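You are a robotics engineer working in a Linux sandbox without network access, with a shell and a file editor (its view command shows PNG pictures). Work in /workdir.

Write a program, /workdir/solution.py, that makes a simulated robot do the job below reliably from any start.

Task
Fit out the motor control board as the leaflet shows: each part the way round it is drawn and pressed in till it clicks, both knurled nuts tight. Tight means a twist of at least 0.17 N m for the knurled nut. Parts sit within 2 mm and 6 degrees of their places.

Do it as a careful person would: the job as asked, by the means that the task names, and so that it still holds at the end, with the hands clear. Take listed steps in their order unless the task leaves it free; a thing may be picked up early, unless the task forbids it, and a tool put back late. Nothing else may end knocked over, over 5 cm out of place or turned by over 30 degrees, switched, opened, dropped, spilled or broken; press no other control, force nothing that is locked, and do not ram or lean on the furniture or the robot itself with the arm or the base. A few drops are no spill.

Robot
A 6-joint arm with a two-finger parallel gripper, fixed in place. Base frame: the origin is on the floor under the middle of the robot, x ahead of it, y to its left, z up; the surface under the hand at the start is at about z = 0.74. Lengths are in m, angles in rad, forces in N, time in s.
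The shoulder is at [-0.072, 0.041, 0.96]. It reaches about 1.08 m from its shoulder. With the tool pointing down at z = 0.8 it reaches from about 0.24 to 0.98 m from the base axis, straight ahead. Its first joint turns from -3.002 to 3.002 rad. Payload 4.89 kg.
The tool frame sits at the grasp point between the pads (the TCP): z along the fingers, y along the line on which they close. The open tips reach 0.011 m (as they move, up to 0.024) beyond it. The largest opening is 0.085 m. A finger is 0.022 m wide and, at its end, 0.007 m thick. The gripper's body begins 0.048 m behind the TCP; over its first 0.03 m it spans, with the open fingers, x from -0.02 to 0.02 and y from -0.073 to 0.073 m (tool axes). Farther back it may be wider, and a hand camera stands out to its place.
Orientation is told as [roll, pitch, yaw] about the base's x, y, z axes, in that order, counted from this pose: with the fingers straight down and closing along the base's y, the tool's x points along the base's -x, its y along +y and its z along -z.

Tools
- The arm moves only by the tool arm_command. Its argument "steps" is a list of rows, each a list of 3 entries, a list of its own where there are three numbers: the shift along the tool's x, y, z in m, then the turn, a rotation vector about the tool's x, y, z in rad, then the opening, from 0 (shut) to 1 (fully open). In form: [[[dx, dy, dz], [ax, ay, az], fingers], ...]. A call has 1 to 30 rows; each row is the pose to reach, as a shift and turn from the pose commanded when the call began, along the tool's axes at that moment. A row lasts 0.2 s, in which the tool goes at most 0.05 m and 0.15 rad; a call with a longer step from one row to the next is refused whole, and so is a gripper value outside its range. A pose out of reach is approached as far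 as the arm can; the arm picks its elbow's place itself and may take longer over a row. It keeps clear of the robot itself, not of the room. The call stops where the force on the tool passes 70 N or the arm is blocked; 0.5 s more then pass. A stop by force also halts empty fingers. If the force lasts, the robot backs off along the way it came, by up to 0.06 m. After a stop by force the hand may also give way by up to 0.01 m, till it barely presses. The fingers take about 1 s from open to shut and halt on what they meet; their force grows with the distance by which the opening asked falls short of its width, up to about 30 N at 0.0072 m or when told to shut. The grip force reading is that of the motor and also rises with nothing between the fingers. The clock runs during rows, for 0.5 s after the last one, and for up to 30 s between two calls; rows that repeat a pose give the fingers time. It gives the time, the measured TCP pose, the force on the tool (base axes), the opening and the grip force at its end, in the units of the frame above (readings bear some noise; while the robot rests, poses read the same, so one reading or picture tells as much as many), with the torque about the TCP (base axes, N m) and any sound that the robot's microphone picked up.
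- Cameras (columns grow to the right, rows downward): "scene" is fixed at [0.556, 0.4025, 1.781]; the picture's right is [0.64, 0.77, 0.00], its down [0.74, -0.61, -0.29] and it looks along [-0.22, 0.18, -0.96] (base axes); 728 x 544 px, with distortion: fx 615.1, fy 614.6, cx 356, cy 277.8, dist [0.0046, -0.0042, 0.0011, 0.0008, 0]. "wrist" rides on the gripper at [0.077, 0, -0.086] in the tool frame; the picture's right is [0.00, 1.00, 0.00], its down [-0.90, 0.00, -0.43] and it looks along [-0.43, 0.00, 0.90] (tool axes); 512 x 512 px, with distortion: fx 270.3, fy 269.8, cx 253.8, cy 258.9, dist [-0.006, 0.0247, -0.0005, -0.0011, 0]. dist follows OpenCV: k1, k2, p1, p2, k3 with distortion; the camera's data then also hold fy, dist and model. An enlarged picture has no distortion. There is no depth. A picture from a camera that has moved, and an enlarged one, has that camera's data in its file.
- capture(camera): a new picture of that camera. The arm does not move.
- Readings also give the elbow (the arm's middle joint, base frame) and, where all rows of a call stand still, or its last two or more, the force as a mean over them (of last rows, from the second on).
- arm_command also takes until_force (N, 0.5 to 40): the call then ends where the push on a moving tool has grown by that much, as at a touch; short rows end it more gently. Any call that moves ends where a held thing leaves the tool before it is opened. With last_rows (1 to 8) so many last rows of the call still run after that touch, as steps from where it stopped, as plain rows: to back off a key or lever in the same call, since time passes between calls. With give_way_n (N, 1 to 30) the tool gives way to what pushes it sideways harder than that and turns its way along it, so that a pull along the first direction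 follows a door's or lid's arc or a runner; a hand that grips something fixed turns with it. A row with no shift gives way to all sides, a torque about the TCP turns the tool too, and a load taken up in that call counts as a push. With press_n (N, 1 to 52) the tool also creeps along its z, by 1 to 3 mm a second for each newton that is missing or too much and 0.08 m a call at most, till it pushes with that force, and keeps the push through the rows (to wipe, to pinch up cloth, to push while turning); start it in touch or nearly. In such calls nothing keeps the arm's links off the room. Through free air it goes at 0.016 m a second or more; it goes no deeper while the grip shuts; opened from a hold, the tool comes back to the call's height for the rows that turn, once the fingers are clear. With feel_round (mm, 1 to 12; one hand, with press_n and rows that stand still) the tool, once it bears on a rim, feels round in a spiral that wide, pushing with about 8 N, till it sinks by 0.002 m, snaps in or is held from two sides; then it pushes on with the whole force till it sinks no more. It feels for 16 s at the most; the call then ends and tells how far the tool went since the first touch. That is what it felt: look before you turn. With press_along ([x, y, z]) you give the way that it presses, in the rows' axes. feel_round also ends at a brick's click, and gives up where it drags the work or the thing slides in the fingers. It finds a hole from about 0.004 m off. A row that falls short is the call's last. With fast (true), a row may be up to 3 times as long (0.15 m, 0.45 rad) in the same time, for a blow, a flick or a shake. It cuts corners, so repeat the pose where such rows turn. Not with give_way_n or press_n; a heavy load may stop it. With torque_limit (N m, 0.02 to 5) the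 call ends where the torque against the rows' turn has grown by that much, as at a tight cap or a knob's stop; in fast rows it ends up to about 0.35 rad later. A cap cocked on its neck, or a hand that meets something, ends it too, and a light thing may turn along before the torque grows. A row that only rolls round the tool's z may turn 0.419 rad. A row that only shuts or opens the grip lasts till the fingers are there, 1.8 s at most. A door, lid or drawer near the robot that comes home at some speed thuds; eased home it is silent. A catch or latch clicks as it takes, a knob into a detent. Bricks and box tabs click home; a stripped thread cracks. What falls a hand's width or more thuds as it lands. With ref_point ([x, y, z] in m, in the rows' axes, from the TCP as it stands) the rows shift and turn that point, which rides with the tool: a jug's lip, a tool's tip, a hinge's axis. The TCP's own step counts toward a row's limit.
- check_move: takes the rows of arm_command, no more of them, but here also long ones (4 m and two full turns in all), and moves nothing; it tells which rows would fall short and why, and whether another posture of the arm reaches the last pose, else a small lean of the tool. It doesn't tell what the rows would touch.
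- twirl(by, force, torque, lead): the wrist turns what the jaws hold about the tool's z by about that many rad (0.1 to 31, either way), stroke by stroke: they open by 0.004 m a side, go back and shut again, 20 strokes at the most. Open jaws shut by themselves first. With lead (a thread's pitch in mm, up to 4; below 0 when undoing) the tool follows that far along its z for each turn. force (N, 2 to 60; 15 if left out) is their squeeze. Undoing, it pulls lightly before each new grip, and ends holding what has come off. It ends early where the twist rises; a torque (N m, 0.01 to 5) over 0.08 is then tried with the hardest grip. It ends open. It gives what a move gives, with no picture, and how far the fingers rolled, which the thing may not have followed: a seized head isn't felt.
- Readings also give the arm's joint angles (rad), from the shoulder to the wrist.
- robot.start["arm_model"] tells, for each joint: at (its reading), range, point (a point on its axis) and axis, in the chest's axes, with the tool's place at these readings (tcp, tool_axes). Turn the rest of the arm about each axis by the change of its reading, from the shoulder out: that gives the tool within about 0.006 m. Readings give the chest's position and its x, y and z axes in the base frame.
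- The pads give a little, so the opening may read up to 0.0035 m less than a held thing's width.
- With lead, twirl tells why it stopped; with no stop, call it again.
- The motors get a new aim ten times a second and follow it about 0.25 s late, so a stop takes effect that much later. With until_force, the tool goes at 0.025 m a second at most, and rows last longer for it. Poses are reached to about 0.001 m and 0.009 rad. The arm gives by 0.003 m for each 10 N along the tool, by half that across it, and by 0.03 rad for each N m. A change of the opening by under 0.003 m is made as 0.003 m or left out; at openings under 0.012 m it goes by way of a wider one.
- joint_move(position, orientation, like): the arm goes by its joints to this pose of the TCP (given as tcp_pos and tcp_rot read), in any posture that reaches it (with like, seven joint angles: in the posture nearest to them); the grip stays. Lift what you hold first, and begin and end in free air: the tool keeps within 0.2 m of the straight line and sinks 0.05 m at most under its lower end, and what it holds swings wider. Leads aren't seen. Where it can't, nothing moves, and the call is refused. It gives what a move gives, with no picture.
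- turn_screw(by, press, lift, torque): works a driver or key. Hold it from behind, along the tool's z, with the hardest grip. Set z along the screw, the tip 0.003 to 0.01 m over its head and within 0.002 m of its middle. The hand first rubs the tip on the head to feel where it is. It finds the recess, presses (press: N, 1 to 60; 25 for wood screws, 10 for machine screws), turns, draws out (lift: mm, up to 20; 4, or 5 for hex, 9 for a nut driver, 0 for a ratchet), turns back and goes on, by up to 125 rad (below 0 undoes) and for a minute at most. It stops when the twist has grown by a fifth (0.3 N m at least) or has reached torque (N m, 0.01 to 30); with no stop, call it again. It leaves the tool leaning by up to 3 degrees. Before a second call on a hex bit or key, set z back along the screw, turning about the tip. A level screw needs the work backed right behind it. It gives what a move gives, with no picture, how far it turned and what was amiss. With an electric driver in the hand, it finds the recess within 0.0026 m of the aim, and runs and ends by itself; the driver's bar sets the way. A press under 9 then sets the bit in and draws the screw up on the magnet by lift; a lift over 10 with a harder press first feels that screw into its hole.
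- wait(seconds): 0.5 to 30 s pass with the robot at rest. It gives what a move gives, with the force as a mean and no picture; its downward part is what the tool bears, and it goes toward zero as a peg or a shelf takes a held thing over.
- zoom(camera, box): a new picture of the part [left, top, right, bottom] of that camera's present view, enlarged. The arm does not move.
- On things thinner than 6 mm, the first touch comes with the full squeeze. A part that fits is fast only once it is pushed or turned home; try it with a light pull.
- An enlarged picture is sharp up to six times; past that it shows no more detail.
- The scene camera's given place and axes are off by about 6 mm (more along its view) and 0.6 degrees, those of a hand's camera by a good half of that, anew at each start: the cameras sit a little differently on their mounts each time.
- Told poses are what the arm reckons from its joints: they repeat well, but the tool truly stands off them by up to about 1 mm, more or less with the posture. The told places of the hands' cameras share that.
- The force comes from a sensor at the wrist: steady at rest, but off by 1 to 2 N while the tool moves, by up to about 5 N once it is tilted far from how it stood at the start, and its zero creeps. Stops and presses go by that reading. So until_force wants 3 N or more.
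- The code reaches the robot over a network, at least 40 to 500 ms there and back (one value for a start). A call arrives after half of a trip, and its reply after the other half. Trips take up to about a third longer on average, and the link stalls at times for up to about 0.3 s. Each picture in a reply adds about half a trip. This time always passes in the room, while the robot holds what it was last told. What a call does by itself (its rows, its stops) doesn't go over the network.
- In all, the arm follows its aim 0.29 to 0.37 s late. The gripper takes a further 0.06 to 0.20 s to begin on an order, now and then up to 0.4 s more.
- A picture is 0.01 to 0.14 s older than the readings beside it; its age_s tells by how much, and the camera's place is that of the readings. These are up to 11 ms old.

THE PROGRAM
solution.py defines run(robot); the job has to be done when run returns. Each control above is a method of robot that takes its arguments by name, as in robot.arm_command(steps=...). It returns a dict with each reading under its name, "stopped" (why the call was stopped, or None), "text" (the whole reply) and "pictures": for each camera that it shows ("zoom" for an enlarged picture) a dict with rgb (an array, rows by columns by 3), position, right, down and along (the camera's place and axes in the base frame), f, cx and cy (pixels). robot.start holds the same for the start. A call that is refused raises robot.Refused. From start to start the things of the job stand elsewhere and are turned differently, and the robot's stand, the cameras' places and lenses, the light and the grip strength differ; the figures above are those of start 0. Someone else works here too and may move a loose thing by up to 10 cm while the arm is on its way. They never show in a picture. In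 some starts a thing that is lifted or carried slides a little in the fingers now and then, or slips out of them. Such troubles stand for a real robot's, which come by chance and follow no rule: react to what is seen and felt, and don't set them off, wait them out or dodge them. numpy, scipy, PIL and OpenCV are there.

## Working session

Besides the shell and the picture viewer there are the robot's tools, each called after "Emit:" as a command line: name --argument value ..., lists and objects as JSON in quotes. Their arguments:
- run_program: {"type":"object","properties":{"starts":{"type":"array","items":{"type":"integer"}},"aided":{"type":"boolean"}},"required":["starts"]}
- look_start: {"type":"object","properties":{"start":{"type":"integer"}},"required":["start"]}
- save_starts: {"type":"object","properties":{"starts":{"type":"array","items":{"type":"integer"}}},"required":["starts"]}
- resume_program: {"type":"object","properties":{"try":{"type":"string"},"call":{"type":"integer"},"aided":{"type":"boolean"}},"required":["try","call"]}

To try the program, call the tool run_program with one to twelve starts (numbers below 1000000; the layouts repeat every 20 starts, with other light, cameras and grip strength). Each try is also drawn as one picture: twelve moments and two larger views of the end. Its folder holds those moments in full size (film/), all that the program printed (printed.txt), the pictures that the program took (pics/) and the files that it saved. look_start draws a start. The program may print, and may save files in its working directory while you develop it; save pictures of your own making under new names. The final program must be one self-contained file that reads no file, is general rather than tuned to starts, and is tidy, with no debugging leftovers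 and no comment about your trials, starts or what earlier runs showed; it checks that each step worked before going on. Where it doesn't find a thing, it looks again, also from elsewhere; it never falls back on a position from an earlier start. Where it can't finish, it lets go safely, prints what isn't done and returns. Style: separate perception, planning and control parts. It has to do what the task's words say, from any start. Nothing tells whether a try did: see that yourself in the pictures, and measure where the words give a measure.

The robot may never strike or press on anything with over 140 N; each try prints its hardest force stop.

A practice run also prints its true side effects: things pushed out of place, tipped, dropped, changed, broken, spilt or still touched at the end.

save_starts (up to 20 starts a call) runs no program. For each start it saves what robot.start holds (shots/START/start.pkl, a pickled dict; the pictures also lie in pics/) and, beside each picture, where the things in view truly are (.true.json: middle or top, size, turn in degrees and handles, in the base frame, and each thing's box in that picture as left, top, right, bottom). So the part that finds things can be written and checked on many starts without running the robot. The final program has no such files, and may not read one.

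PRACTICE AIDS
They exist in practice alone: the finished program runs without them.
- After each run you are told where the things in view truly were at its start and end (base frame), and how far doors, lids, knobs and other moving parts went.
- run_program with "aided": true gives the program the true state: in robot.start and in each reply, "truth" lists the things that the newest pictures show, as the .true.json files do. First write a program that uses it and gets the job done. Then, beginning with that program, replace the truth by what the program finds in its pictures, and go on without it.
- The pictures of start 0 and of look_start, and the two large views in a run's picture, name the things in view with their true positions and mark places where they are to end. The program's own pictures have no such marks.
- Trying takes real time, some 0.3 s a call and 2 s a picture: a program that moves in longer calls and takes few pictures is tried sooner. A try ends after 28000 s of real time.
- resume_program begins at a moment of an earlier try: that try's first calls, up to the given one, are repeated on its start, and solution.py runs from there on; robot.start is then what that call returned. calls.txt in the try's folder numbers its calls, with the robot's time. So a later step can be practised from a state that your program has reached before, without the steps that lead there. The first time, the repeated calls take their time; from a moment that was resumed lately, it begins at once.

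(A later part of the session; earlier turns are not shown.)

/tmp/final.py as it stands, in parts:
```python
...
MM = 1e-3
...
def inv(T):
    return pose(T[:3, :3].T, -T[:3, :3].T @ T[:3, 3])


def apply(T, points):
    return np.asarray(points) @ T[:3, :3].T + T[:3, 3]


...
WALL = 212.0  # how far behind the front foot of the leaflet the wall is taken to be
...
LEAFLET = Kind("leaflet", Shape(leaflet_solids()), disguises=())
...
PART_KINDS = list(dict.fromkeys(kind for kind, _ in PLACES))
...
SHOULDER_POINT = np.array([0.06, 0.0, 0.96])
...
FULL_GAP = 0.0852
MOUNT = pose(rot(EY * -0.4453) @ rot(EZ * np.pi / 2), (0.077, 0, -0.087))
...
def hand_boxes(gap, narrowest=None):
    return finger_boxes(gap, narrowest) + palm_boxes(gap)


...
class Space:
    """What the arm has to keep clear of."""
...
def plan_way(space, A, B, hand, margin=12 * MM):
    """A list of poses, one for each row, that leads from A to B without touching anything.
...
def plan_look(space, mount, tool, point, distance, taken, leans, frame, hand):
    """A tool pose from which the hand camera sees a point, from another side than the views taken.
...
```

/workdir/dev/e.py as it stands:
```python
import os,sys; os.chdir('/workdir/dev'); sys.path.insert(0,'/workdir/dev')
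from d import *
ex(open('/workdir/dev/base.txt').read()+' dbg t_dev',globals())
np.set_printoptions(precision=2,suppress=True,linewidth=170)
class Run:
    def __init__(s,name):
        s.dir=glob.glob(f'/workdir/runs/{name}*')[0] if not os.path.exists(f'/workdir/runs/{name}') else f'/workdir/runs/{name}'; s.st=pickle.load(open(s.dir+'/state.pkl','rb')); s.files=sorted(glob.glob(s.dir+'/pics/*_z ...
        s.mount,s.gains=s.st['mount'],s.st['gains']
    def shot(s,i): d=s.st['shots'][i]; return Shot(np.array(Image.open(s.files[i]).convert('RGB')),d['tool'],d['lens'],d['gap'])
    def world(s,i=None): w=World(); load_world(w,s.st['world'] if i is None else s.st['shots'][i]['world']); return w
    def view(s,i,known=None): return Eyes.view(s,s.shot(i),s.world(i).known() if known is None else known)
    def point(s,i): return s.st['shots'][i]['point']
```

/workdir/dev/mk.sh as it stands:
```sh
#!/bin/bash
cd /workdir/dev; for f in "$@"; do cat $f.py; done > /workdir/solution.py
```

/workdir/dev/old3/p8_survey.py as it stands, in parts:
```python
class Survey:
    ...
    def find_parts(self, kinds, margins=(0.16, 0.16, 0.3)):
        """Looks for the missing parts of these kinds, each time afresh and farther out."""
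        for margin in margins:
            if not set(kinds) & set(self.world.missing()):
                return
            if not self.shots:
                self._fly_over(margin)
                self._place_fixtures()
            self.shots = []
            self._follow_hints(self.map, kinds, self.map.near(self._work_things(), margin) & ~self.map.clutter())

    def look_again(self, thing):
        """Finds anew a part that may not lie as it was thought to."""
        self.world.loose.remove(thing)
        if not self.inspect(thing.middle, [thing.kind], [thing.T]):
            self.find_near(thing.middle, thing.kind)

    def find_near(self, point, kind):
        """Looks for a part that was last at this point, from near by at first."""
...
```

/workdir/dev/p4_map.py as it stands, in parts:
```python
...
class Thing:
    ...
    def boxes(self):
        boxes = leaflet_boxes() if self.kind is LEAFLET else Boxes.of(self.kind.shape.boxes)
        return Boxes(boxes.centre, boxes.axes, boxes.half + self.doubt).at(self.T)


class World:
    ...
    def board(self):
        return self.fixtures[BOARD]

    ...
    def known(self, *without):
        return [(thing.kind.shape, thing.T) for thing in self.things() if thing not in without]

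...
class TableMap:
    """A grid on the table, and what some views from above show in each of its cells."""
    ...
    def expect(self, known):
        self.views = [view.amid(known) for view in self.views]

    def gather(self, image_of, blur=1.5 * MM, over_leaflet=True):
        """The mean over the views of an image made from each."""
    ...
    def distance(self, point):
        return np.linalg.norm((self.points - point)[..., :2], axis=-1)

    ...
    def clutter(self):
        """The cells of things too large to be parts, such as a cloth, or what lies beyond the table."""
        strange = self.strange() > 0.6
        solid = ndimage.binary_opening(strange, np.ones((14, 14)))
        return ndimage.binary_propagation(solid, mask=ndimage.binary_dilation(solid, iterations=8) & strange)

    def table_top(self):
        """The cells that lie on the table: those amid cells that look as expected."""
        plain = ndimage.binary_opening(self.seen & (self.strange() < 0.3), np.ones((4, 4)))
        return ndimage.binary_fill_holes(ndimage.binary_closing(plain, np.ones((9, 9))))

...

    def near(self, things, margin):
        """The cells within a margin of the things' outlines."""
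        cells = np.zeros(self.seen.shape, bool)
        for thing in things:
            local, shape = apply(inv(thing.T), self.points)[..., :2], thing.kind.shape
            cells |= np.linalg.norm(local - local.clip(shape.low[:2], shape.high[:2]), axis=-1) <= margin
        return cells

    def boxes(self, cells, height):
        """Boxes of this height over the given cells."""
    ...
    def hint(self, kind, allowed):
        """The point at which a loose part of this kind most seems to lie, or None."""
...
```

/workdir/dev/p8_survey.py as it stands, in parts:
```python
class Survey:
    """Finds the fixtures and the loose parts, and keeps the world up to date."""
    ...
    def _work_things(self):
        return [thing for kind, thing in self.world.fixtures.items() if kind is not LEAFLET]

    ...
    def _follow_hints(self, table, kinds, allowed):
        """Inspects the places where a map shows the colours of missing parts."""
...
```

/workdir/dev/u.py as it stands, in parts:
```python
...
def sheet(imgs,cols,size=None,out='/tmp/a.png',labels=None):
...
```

View /tmp/a.png

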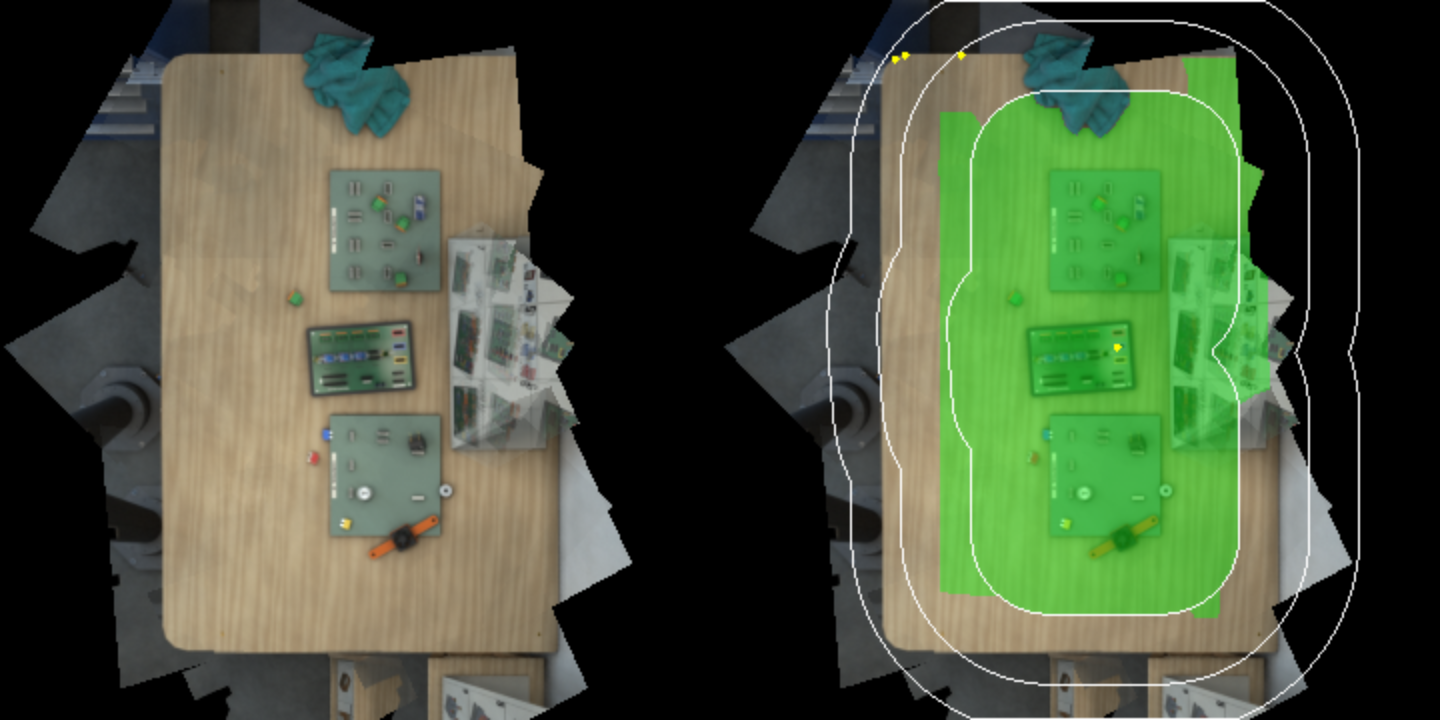

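```bash
cd /workdir/dev && cat p5_space.py
```

```text
# ======================================================================================
# Planning: the arm's reach, what is in its way, and how to take and turn a part.
# ======================================================================================

SHOULDER_POINT = np.array([0.06, 0.0, 0.96])
UPPER_ARM, FOREARM, SIDE_OFFSET, WRIST_OFFSET, HAND_LENGTH = 0.425, 0.392, 0.134, 0.1, 0.242
JOINT_LOW = np.array([-2.9, -1.6, -0.2, -1.1, 0.3, -3.0])
JOINT_HIGH = np.array([2.9, 1.9, 2.8, 4.7, 2.85, 3.0])
FULL_GAP = 0.0852
MOUNT = pose(rot(EY * -0.4453) @ rot(EZ * np.pi / 2), (0.077, 0, -0.087))


def arm_posture(tools):
    """For each tool pose: the joint angles, boxes round wrist and forearm, and how far the arm is from its limits."""
    x, y, z = tools[:, :3, :3].transpose(2, 0, 1)
    wrist = tools[:, :3, 3] - HAND_LENGTH * z
    w = wrist - SHOULDER_POINT
    radius = np.maximum(np.hypot(w[:, 0], w[:, 1]), 0.15)
    pan = np.arctan2(w[:, 1], w[:, 0]) - np.arcsin(SIDE_OFFSET / radius)
    out = np.c_[np.cos(pan), np.sin(pan), 0 * pan]
    side = np.cross(EZ, out)
    pitch = np.arctan2(-np.sum(z * out, 1), -z[:, 2])
    link = out * np.cos(pitch)[:, None] - EZ * np.sin(pitch)[:, None]
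    u = np.sqrt(radius ** 2 - SIDE_OFFSET ** 2) - WRIST_OFFSET * np.cos(pitch)
    v = w[:, 2] + WRIST_OFFSET * np.sin(pitch)
    bend = np.arccos(np.clip((u * u + v * v - UPPER_ARM ** 2 - FOREARM ** 2) / (2 * UPPER_ARM * FOREARM), -1, 1))
    lift = np.arctan2(u, v) - np.arctan2(FOREARM * np.sin(bend), UPPER_ARM + FOREARM * np.cos(bend))
    joints = np.c_[pan, lift, bend, lift + bend - pitch, np.arccos(np.clip(np.sum(z * side, 1), -1, 1)),
                   np.arctan2(np.sum(link * y, 1), -np.sum(link * x, 1))]

    fore = out * np.sin(lift + bend)[:, None] + EZ * np.cos(lift + bend)[:, None]
    knuckle = wrist - WRIST_OFFSET * link
    boxes = Boxes(np.stack([wrist - 0.05 * link, knuckle - 0.09 * side, knuckle - 0.127 * side - 0.2 * fore], 1),
                  np.stack([np.stack([a, b, np.cross(a, b)], -1)
                            for a, b in ((link, z), (side, link), (fore, side))], 1),
                  np.array([[0.115, 0.052, 0.052], [0.105, 0.052, 0.052], [0.2, 0.055, 0.055]]))
    camera = tools[:, None, :3, 3] + 0.08 * x[:, None] - 0.102 * z[:, None]
    limits = [boxes.distance(camera)[:, 1:].min(1) - 0.02, radius - 0.25, u - 0.2,
              UPPER_ARM + FOREARM - 4 * MM - np.hypot(u, v),
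              0.1 * np.minimum(joints - JOINT_LOW, JOINT_HIGH - joints).min(1)]
    return joints, boxes, np.min(limits, 0)


class Boxes:
    """Oriented boxes: centres (..., n, 3), axes (..., n, 3, 3) and half sizes (n, 3)."""

    def __init__(self, centre, axes, half):
        self.centre, self.axes, self.half = centre, axes, half

    @staticmethod
    def of(bounds, grow=0.0):
        bounds = np.asarray(bounds, float).reshape(-1, 2, 3)
        return Boxes(bounds.mean(1), np.tile(np.eye(3), (len(bounds), 1, 1)), np.ptp(bounds, axis=1) / 2 + grow)

    def __add__(self, other):
        return Boxes(np.concatenate([self.centre, other.centre], -2), np.concatenate([self.axes, other.axes], -3),
                     np.concatenate([self.half, other.half]))

    def __getitem__(self, which):
        return Boxes(self.centre[..., which, :], self.axes[..., which, :, :], self.half[which])

    def at(self, T):
        R = T[..., None, :3, :3]
        return Boxes((R @ self.centre[..., None])[..., 0] + T[..., None, :3, 3], R @ self.axes, self.half)

    def extent(self):
        return (np.abs(self.axes) @ self.half[..., None])[..., 0]

    def lowest(self):
        return (self.centre - self.extent())[..., 2].min(-1)

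    def distance(self, point):
        local = ((point - self.centre)[..., None, :] @ self.axes)[..., 0, :]
        return np.linalg.norm(np.maximum(np.abs(local) - self.half, 0), axis=-1)

    def cut(self, start, ends):
        """Whether the line from start to each of the ends passes through a box."""
        origin = ((start - self.centre)[:, None] @ self.axes)[:, 0]
        step = np.einsum("ki,nij->knj", ends - start, self.axes) + 1e-12
        a, b = (-self.half - origin) / step, (self.half - origin) / step
        return np.any(np.minimum(a, b).max(-1).clip(0) < np.maximum(a, b).min(-1).clip(None, 1), -1)

    def clearance(self, fixed, most):
        """For each of k placings of these boxes the gap to the fixed boxes, up to the most of interest."""
        gap = np.full(len(self.centre), float(most))
        reach = self.extent() + most
        low, high = (self.centre - reach).min((0, 1)), (self.centre + reach).max((0, 1))
        extent = fixed.extent()
        near = np.all((fixed.centre + extent > low) & (fixed.centre - extent < high), 1)
        fixed, extent = fixed[near], extent[near]
        close = True
        for axis in range(3):
            apart = np.abs(self.centre[..., axis, None] - fixed.centre[:, axis])
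            close = close & (apart < reach[..., axis, None] + extent[:, axis])
        k, i, j = np.nonzero(close)
        A = self.axes[k, i].transpose(0, 2, 1)
        R, t = A @ fixed.axes[j], A @ (fixed.centre[j] - self.centre[k, i])[..., None]
        S, a, b = np.abs(R), self.half[i][:, :, None], fixed.half[j][:, None, :]
        p, q = [1, 2, 0], [2, 0, 1]
        crossed = (np.abs(t[:, q] * R[:, p] - t[:, p] * R[:, q]) - a[:, p] * S[:, q] - a[:, q] * S[:, p]
                   - b[..., p] * S[..., q] - b[..., q] * S[..., p] - 1e-6) / np.sqrt(np.maximum(1 - R * R, 1e-6))
        faces = np.maximum(np.abs(t[..., 0]) - a[..., 0] - (S * b).sum(2),
                           np.abs((t * R).sum(1)) - b[:, 0] - (S * a).sum(1))
        np.minimum.at(gap, k, np.maximum(faces.max(1), np.where(S < 0.9999, crossed, -1).max((1, 2))))
        return gap


def finger_boxes(gap, narrowest=None):
    """The pads and their backs over a stroke from gap to narrowest, in the tool's frame."""
    inner = gap if narrowest is None else narrowest
    g, tip = gap / MM / 2, finger_tip(np.clip(0.0114, inner, gap)) / MM
    boxes = Boxes.of([])
    for s in (-1, 1):
        boxes += Boxes.of(np.array([[-11, s * inner / MM / 2, tip - 39], [11, s * (g + 8), tip],
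                                    [-7.5, s * g, tip - 40], [7.5, s * (g + 14), tip - 6]]) * MM)
        boxes += Boxes(np.array([[0, s * (g + 16.2), tip - 28]]) * MM, rot(EX * s * 0.378)[None],
                       np.array([[7.5, 6, 21]]) * MM)
    return boxes


def mouth_box(gap):
    """The room between the pads."""
    return Boxes.of([[-11 * MM, -gap / 2, finger_tip(gap) - 39 * MM], [11 * MM, gap / 2, finger_tip(gap)]])


def palm_boxes(gap):
    """The links, the gripper's body and the camera, with some room to spare."""
    g, tip = gap / MM / 2, finger_tip(gap) / MM
    wide = max(g + 32, 63)
    return Boxes.of(np.array([
        [-15, -g - 32, tip - 61], [15, g + 32, tip - 37], [-22, -wide, -102], [22, wide, tip - 58],
        [-41, -45, -190], [41, 45, -94], [-46, -46, -295], [46, 46, -150], [-41, -45, -100], [41, 45, -80],
        [-59, -21, -125], [-30, 21, -80], [30, -17, -124], [101, 17, -80]]) * MM)


def hand_boxes(gap, narrowest=None):
    return finger_boxes(gap, narrowest) + palm_boxes(gap)


def leaflet_boxes():
    """The tent with the stand behind it, and the wall beyond."""
    slope = rot(EX * -np.arctan2(138, 265))
    face = Boxes.of(np.array([[-210, 0, -120], [210, 150, 300]]) * MM).at(pose(slope))
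    return face + Boxes.of(np.array([[-210, 138, 0], [210, WALL, 265],
                                     [-1500, WALL, 0], [1500, WALL + 500, 1000]]) * MM)


class Space:
    """What the arm has to keep clear of."""

    def __init__(self, world, without=(), headroom=0.0):
        self.floor = world.table + headroom
        self.boxes = sum((thing.boxes() for thing in world.things() if thing not in without), world.clutter)

    def room(self, tools, hand, most=10 * MM, strain=3):
        """The gap round hand and arm at each tool pose; negative where they collide or cannot reach.

        Being near the arm's limits counts as a gap of strain times the distance from them.
        """
        tools = np.reshape(tools, (-1, 4, 4))
        _, arm, slack = arm_posture(tools)
        gap = np.minimum(strain * (slack + 2 * MM) - 6 * MM, most)
        reached = np.flatnonzero(gap > -0.01)
        for part in np.array_split(reached, len(reached) // 100 + 1) if len(reached) else ():
            boxes = hand.at(tools[part]) + Boxes(arm.centre[part], arm.axes[part], arm.half)
            gap[part] = np.min([gap[part], boxes.lowest() - self.floor, boxes.clearance(self.boxes, most)], 0)
        return gap


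def swing_and_spin(T):
    """A tool's orientation as a lean (rotation vector) after a spin about the vertical."""
    swing = turn_onto(-EZ, T[:3, 2])
    return rotvec(swing), yaw_of(swing.T @ T[:3, :3] @ DOWN)


def line(A, B, step=0.04, turn=0.12):
    """Poses on the straight way from A to B, without A."""
    spin = rotvec(B[:3, :3] @ A[:3, :3].T)
    n = int(np.ceil(max(distance_between(A, B) / step, np.linalg.norm(spin) / turn, 0.5)))
    return [pose(rot(spin * s) @ A[:3, :3], A[:3, 3] + s * (B - A)[:3, 3]) for s in np.arange(1, n + 1) / n]


def leg(A, B):
    """Poses from A to B that spin the hand the way round that its last joint allows."""
    (lean_a, spin_a), (lean_b, spin_b) = swing_and_spin(A), swing_and_spin(B)
    joints = arm_posture(np.array([A, B]))[0]
    wanted = np.diff(joints[:, 0] - joints[:, 5])[0]
    spin = wanted + (spin_b - spin_a - wanted + np.pi) % (2 * np.pi) - np.pi
    turn = abs(spin) + np.linalg.norm(lean_b - lean_a)
    n = 3 * int(np.ceil(max(distance_between(A, B) / 0.045, turn / 0.14, 0.5)))
    return [pose(rot(lean_a + s * (lean_b - lean_a)) @ rot(EZ * (spin_a + s * spin)) @ DOWN,
                 A[:3, 3] + s * (B - A)[:3, 3]) for s in np.arange(1, n + 1) / n]


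def detours(A, B, floor):
    """Lists of poses to pass on the way from A to B, the simplest first."""
    def raised(T, height, inward=0.0, upright=False):
        p = T[:3, 3] - inward * unit((T[:3, 3] - SHOULDER_POINT) * [1, 1, 0])
        R = rot(EZ * swing_and_spin(T)[1]) @ DOWN if upright else T[:3, :3]
        return pose(R, [p[0], p[1], max(p[2], floor + height)])

    yield []
    for inward, height in itertools.product((0, 0.06, 0.15), (0.08, 0.12, 0.17, 0.25)):
        a, b = raised(A, height, inward), raised(B, height, inward)
        yield from ([a], [b], [a, b], [raised(A, 0.1), a, b, raised(B, 0.1)])
    for inward, height in itertools.product((0.1, 0.2, 0.3), (0.14, 0.25)):
        a, b = raised(A, height, inward, True), raised(B, height, inward, True)
        middle = raised(shifted(A, (B - A)[:3, 3] / 2), height, inward, True)
        yield from ([middle], [a, b], [raised(A, 0.1), a, b, raised(B, 0.1)],
                    [raised(A, height, inward), a, middle, b, raised(B, height, inward)])
    random = np.random.default_rng(0)
    for _ in range(150):
        a, b = (shifted(raised(T, 0.12, 0.08), random.uniform(-1, 1, 3) * [0.12, 0.12, 0.05]) for T in (A, B))
        yield [raised(A, random.uniform(0.05, 0.1)), a, raised(a, 0.15, 0.1, True),
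               raised(b, 0.15, 0.1, True), b, raised(B, random.uniform(0.05, 0.1))]


def plan_way(space, A, B, hand, margin=12 * MM):
    """A list of poses, one for each row, that leads from A to B without touching anything.

    Near the two ends it need not keep more room than they have.
    """
    def room(poses):
        return space.room(poses, hand, margin, 30)

    ends = room([A, B]) - 1 * MM
    for vias in detours(A, B, space.floor):
        stops = [A] + vias + [B]
        if np.any(room(stops) < min(ends.min(), 0)):
            continue
        legs = [leg(a, b) for a, b in zip(stops, stops[1:]) if not np.allclose(a, b)] or [[B] * 3]
        poses = np.concatenate(legs)
        away = [np.linalg.norm((poses - T)[:, :3, 3] * [1, 1, 0.15], axis=1)
                + 0.1 * np.linalg.norm((poses - T)[:, :3, :3], axis=(1, 2)) for T in (A, B)]
        needed = np.minimum(ends[0] + 0.1 * away[0], ends[1] + 0.1 * away[1]).clip(None, margin - 1 * MM)
        jumps = np.abs(np.diff(arm_posture(poses)[0], axis=0)) > 0.5
        if not jumps.any() and all(np.all(room(poses[k::4]) >= needed[k::4]) for k in range(min(4, len(poses)))):
            return [T for poses in legs for T in poses[2::3] + poses[-1:]]
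    return None


def plan_look(space, mount, tool, point, distance, taken, leans, frame, hand):
    """A tool pose from which the hand camera sees a point, from another side than the views taken.

    leans are the wanted angles of the sight from the vertical; frame is how far the point may lie from the
    middle of the part of the picture that the fingers leave free.
    """
    sights = np.array([rot(EZ * a) @ rot(EY * lean * DEG) @ -EZ
                       for lean in {*leans, 5, 20, 47} for a in np.arange(0, 360, 90 if lean < 10 else 20) * DEG])
    turns = np.array([rot(EZ * a) @ rot(EY * -pitch * DEG) @ DOWN
                      for a in swing_and_spin(tool)[1] + np.arange(0, 360, 20) * DEG
                      for pitch in (-35, -18, 0, 15, 30, 45)])
    lean = np.arccos(-sights[:, 2])
    cost = 2 * np.abs(lean[:, None] - np.array(leans) * DEG).min(1)
    for eye in taken:
        cost += 3 * np.maximum(55 * DEG - np.arccos(np.clip(sights @ unit(point - eye), -1, 1)), 0)
    cost += 3 * space.boxes.cut(point + 4 * MM * EZ, point - distance * sights)
    seen = np.einsum("si,tij->stj", sights, turns @ mount[:3, :3])
    x, y = seen[..., 0] / seen[..., 2], seen[..., 1] / seen[..., 2]
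    y = y + 0.3
    framed = (np.abs(x) < np.where(y < 0.3, frame, 0.1)) & (np.abs(y) < np.minimum(frame, 0.36))
    s, t = np.nonzero((seen[..., 2] > 0) & framed)
    turned = np.arccos(np.clip((np.sum(turns * tool[:3, :3], (1, 2)) - 1) / 2, -1, 1))
    cost = cost[s] + 0.25 * turned[t] + 0.3 * np.hypot(x, y)[s, t]
    for farther in (1, 1.2, 1.5):
        tools = np.tile(np.eye(4), (len(s), 1, 1))
        tools[:, :3, :3] = turns[t]
        tools[:, :3, 3] = point - farther * distance * sights[s] - turns[t] @ mount[:3, 3]
        order = np.argsort(cost + np.linalg.norm(tools[:, :3, 3] - tool[:3, 3], axis=1))
        for part in np.array_split(order, len(order) // 60 + 1):
            free = space.room(tools[part], hand, 20 * MM) > 18 * MM
            if free.any():
                return tools[part[free.argmax()]]
    return None


@cache
def hand_shape(gap):
    """The fingers and the front of the gripper, as what they hide from the hand camera."""
    boxes, solids = finger_boxes(gap)[[1, 2, 4, 5]] + palm_boxes(gap)[[1, 4]], []
    g, tip = gap / MM / 2, finger_tip(gap) / MM
    boxes += Boxes.of([np.array([[-14, s * (g - 4), tip - 63], [14, s * (g + 32), tip - 37]]) * MM for s in (-1, 1)])
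    for centre, axes, half in zip(boxes.centre / MM, boxes.axes, boxes.half / MM):
        faces = block(0, 0, *(2 * half[:2]), -half[2], half[2], BLACK).faces
        solids.append(Solid([(q @ axes.T + centre, m, bevel) for q, m, bevel in faces]))
    return Shape(solids)
```

```bash
cd /workdir/dev && cp old3/p4_map.py old3/p8_survey.py . && python3 - <<'E'
def sub(f,a,b):
    s=open(f).read(); assert s.count(a)==1,(f,a,s.count(a)); open(f,'w').write(s.replace(a,b))
sub('p4_map.py','''    def near(self, things, margin):
''','''    def beyond(self):
        """The cells that are seen to lie beyond the table's edge."""
        patches, _ = ndimage.label(self.table_top())
        largest = 1 + np.bincount(patches.ravel(), minlength=2)[1:].argmax()
        return ndimage.binary_opening(self.seen & (patches != largest), np.ones((4, 4)))

    def near(self, things, margin):
''')
sub('p8_survey.py','''            self.shots = []
            self._follow_hints(self.map, kinds, self.map.near(self._work_things(), margin) & ~self.map.clutter())
''','''            self.shots = []
            allowed = self.map.near(self._work_things(), margin) & ~self.map.clutter()
            self._follow_hints(self.map, kinds, allowed & self._fence_table() if margin > 0.16 else allowed)

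    def _fence_table(self):
        """Reckons with tall furniture beyond the table's edge; returns the cells that lie well within it."""
        beyond = self.map.beyond()
        self.world.clutter += self.map.boxes(beyond & (self.map.distance(SHOULDER_POINT) > 0.55), self.ABOVE_ALL)
        return ~ndimage.binary_dilation(beyond, np.ones((19, 19)))
''')
E
./mk.sh $(cat base.txt) pb_run dbg xf; cat > /tmp/s.py <<'E'
exec(open('/workdir/dev/e.py').read())
r=Run('024_start84')
ids=[i for i in range(199,221) if r.st['shots'][i]['radius']>0.2]; print(ids)
w=r.world(ids[-1]+1)
m=TableMap([r.view(i,[]) for i in ids],w.board.T[:3,3],0.72,w.table); m.expect(w.known())
rgb=np.dstack([m.gather(lambda v:v.rgb[...,k]) for k in range(3)]).clip(0,255).astype(np.uint8)
work=[t for k,t in w.fixtures.items() if k is not LEAFLET]
a=rgb.copy(); cl=m.clutter(); 
behind = apply(inv(w.fixtures[LEAFLET].T), m.points)[..., 1]
s=Survey(None,None,w); s.map=m
n0=len(w.clutter.half)
top=m.table_top()&s._fence_table()&m.near(work,.4)&(behind<(WALL-15)*MM)
print(n0,len(w.clutter.half))
a[top&~cl]=(a[top&~cl]*.6+[0,100,0]).astype(np.uint8)
b=m.beyond()&(m.distance(SHOULDER_POINT)>.55); a[b]=(a[b]*.6+[100,0,0]).astype(np.uint8)
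for mg in (.16,.3,.4):
    n=m.near(work,mg); a[n&~ndimage.binary_erosion(n)]=255
for p in ([.3977,.8809],[.3777,.8729],[.5097,.8809]):
    d=m.distance(np.r_[p,0])<.008; a[d]=[255,255,0]
for k in PART_KINDS: print(k.name, m.hint(k, top&~cl))
sheet([cv2.resize(x[::-1],None,fx=2,fy=2) for x in (rgb,a)],2)
# can the hand still leave the last pose and look at every loose part, and plan for it?
tool=r.shot(ids[-1]).tool
import time
for t in w.loose:
    t0=time.time(); sp=Space(w,headroom=.035)
    T=plan_look(sp,MOUNT,tool,t.middle,.19,[],(33,),.5,hand_boxes(FULL_GAP))
    way=T is not None and plan_way(sp,tool,T,hand_boxes(FULL_GAP))
    print(t.kind.name,T is not None,way and len(way),round(time.time()-t0,2))
E
OMP_NUM_THREADS=1 python3 /tmp/s.py
```

```text
[199, 200, 201, 202, 203, 204, 205, 206, 207, 208, 209, 210, 211, 212, 213, 214, 215, 216, 217, 218, 219]
115 186
motor driver None
terminal block [0.8  0.28 0.75]
radio card None
processor card [0.72 0.28 0.75]
yellow fuse [ 0.47 -0.27  0.75]
blue fuse [0.73 0.28 0.75]
red fuse None
relay [ 1.08 -0.32  0.75]
fan bridge None
knurled nut [0.82 0.29 0.75]
fan bridge True 7 0.01
relay True 8 0.01
processor card True 17 0.01
knurled nut True 7 0.01
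knurled nut True 8 0.01
red fuse True 10 0.01
radio card True 13 0.01
terminal block True 14 0.01
terminal block True 46 0.01
terminal block True 46 0.01
terminal block True 13 0.01
yellow fuse True 8 0.01
blue fuse True 10 0.01
```

View /tmp/a.png

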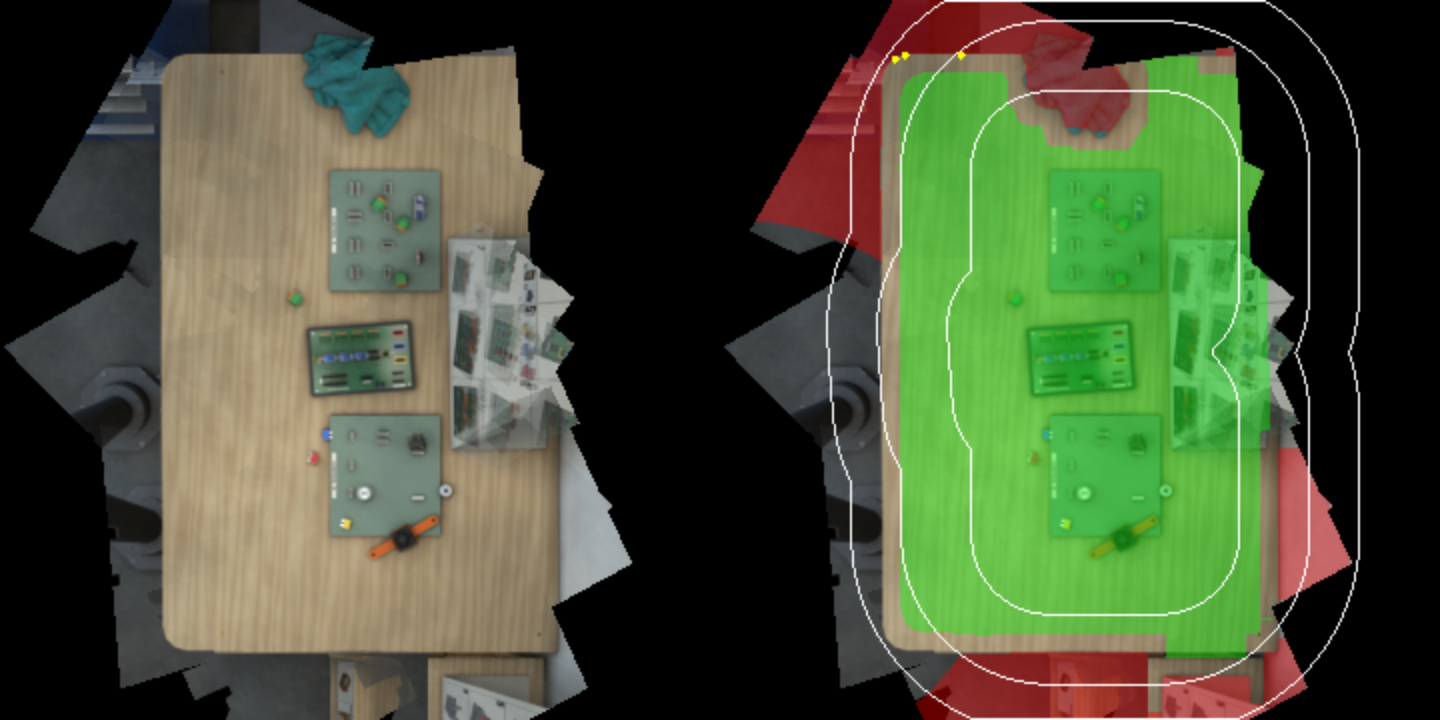

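```bash
cd /workdir/dev && python3 final.py && cp /workdir/solution.py final_v1.py && python3 -c "import sys; sys.path.insert(0,'/workdir'); import solution" && grep -n "open(\|note(\|pickle\|truth" /workdir/solution.py
```

```text
unused globals ['_']
unused attrs []
lines 2617 longest 120
```

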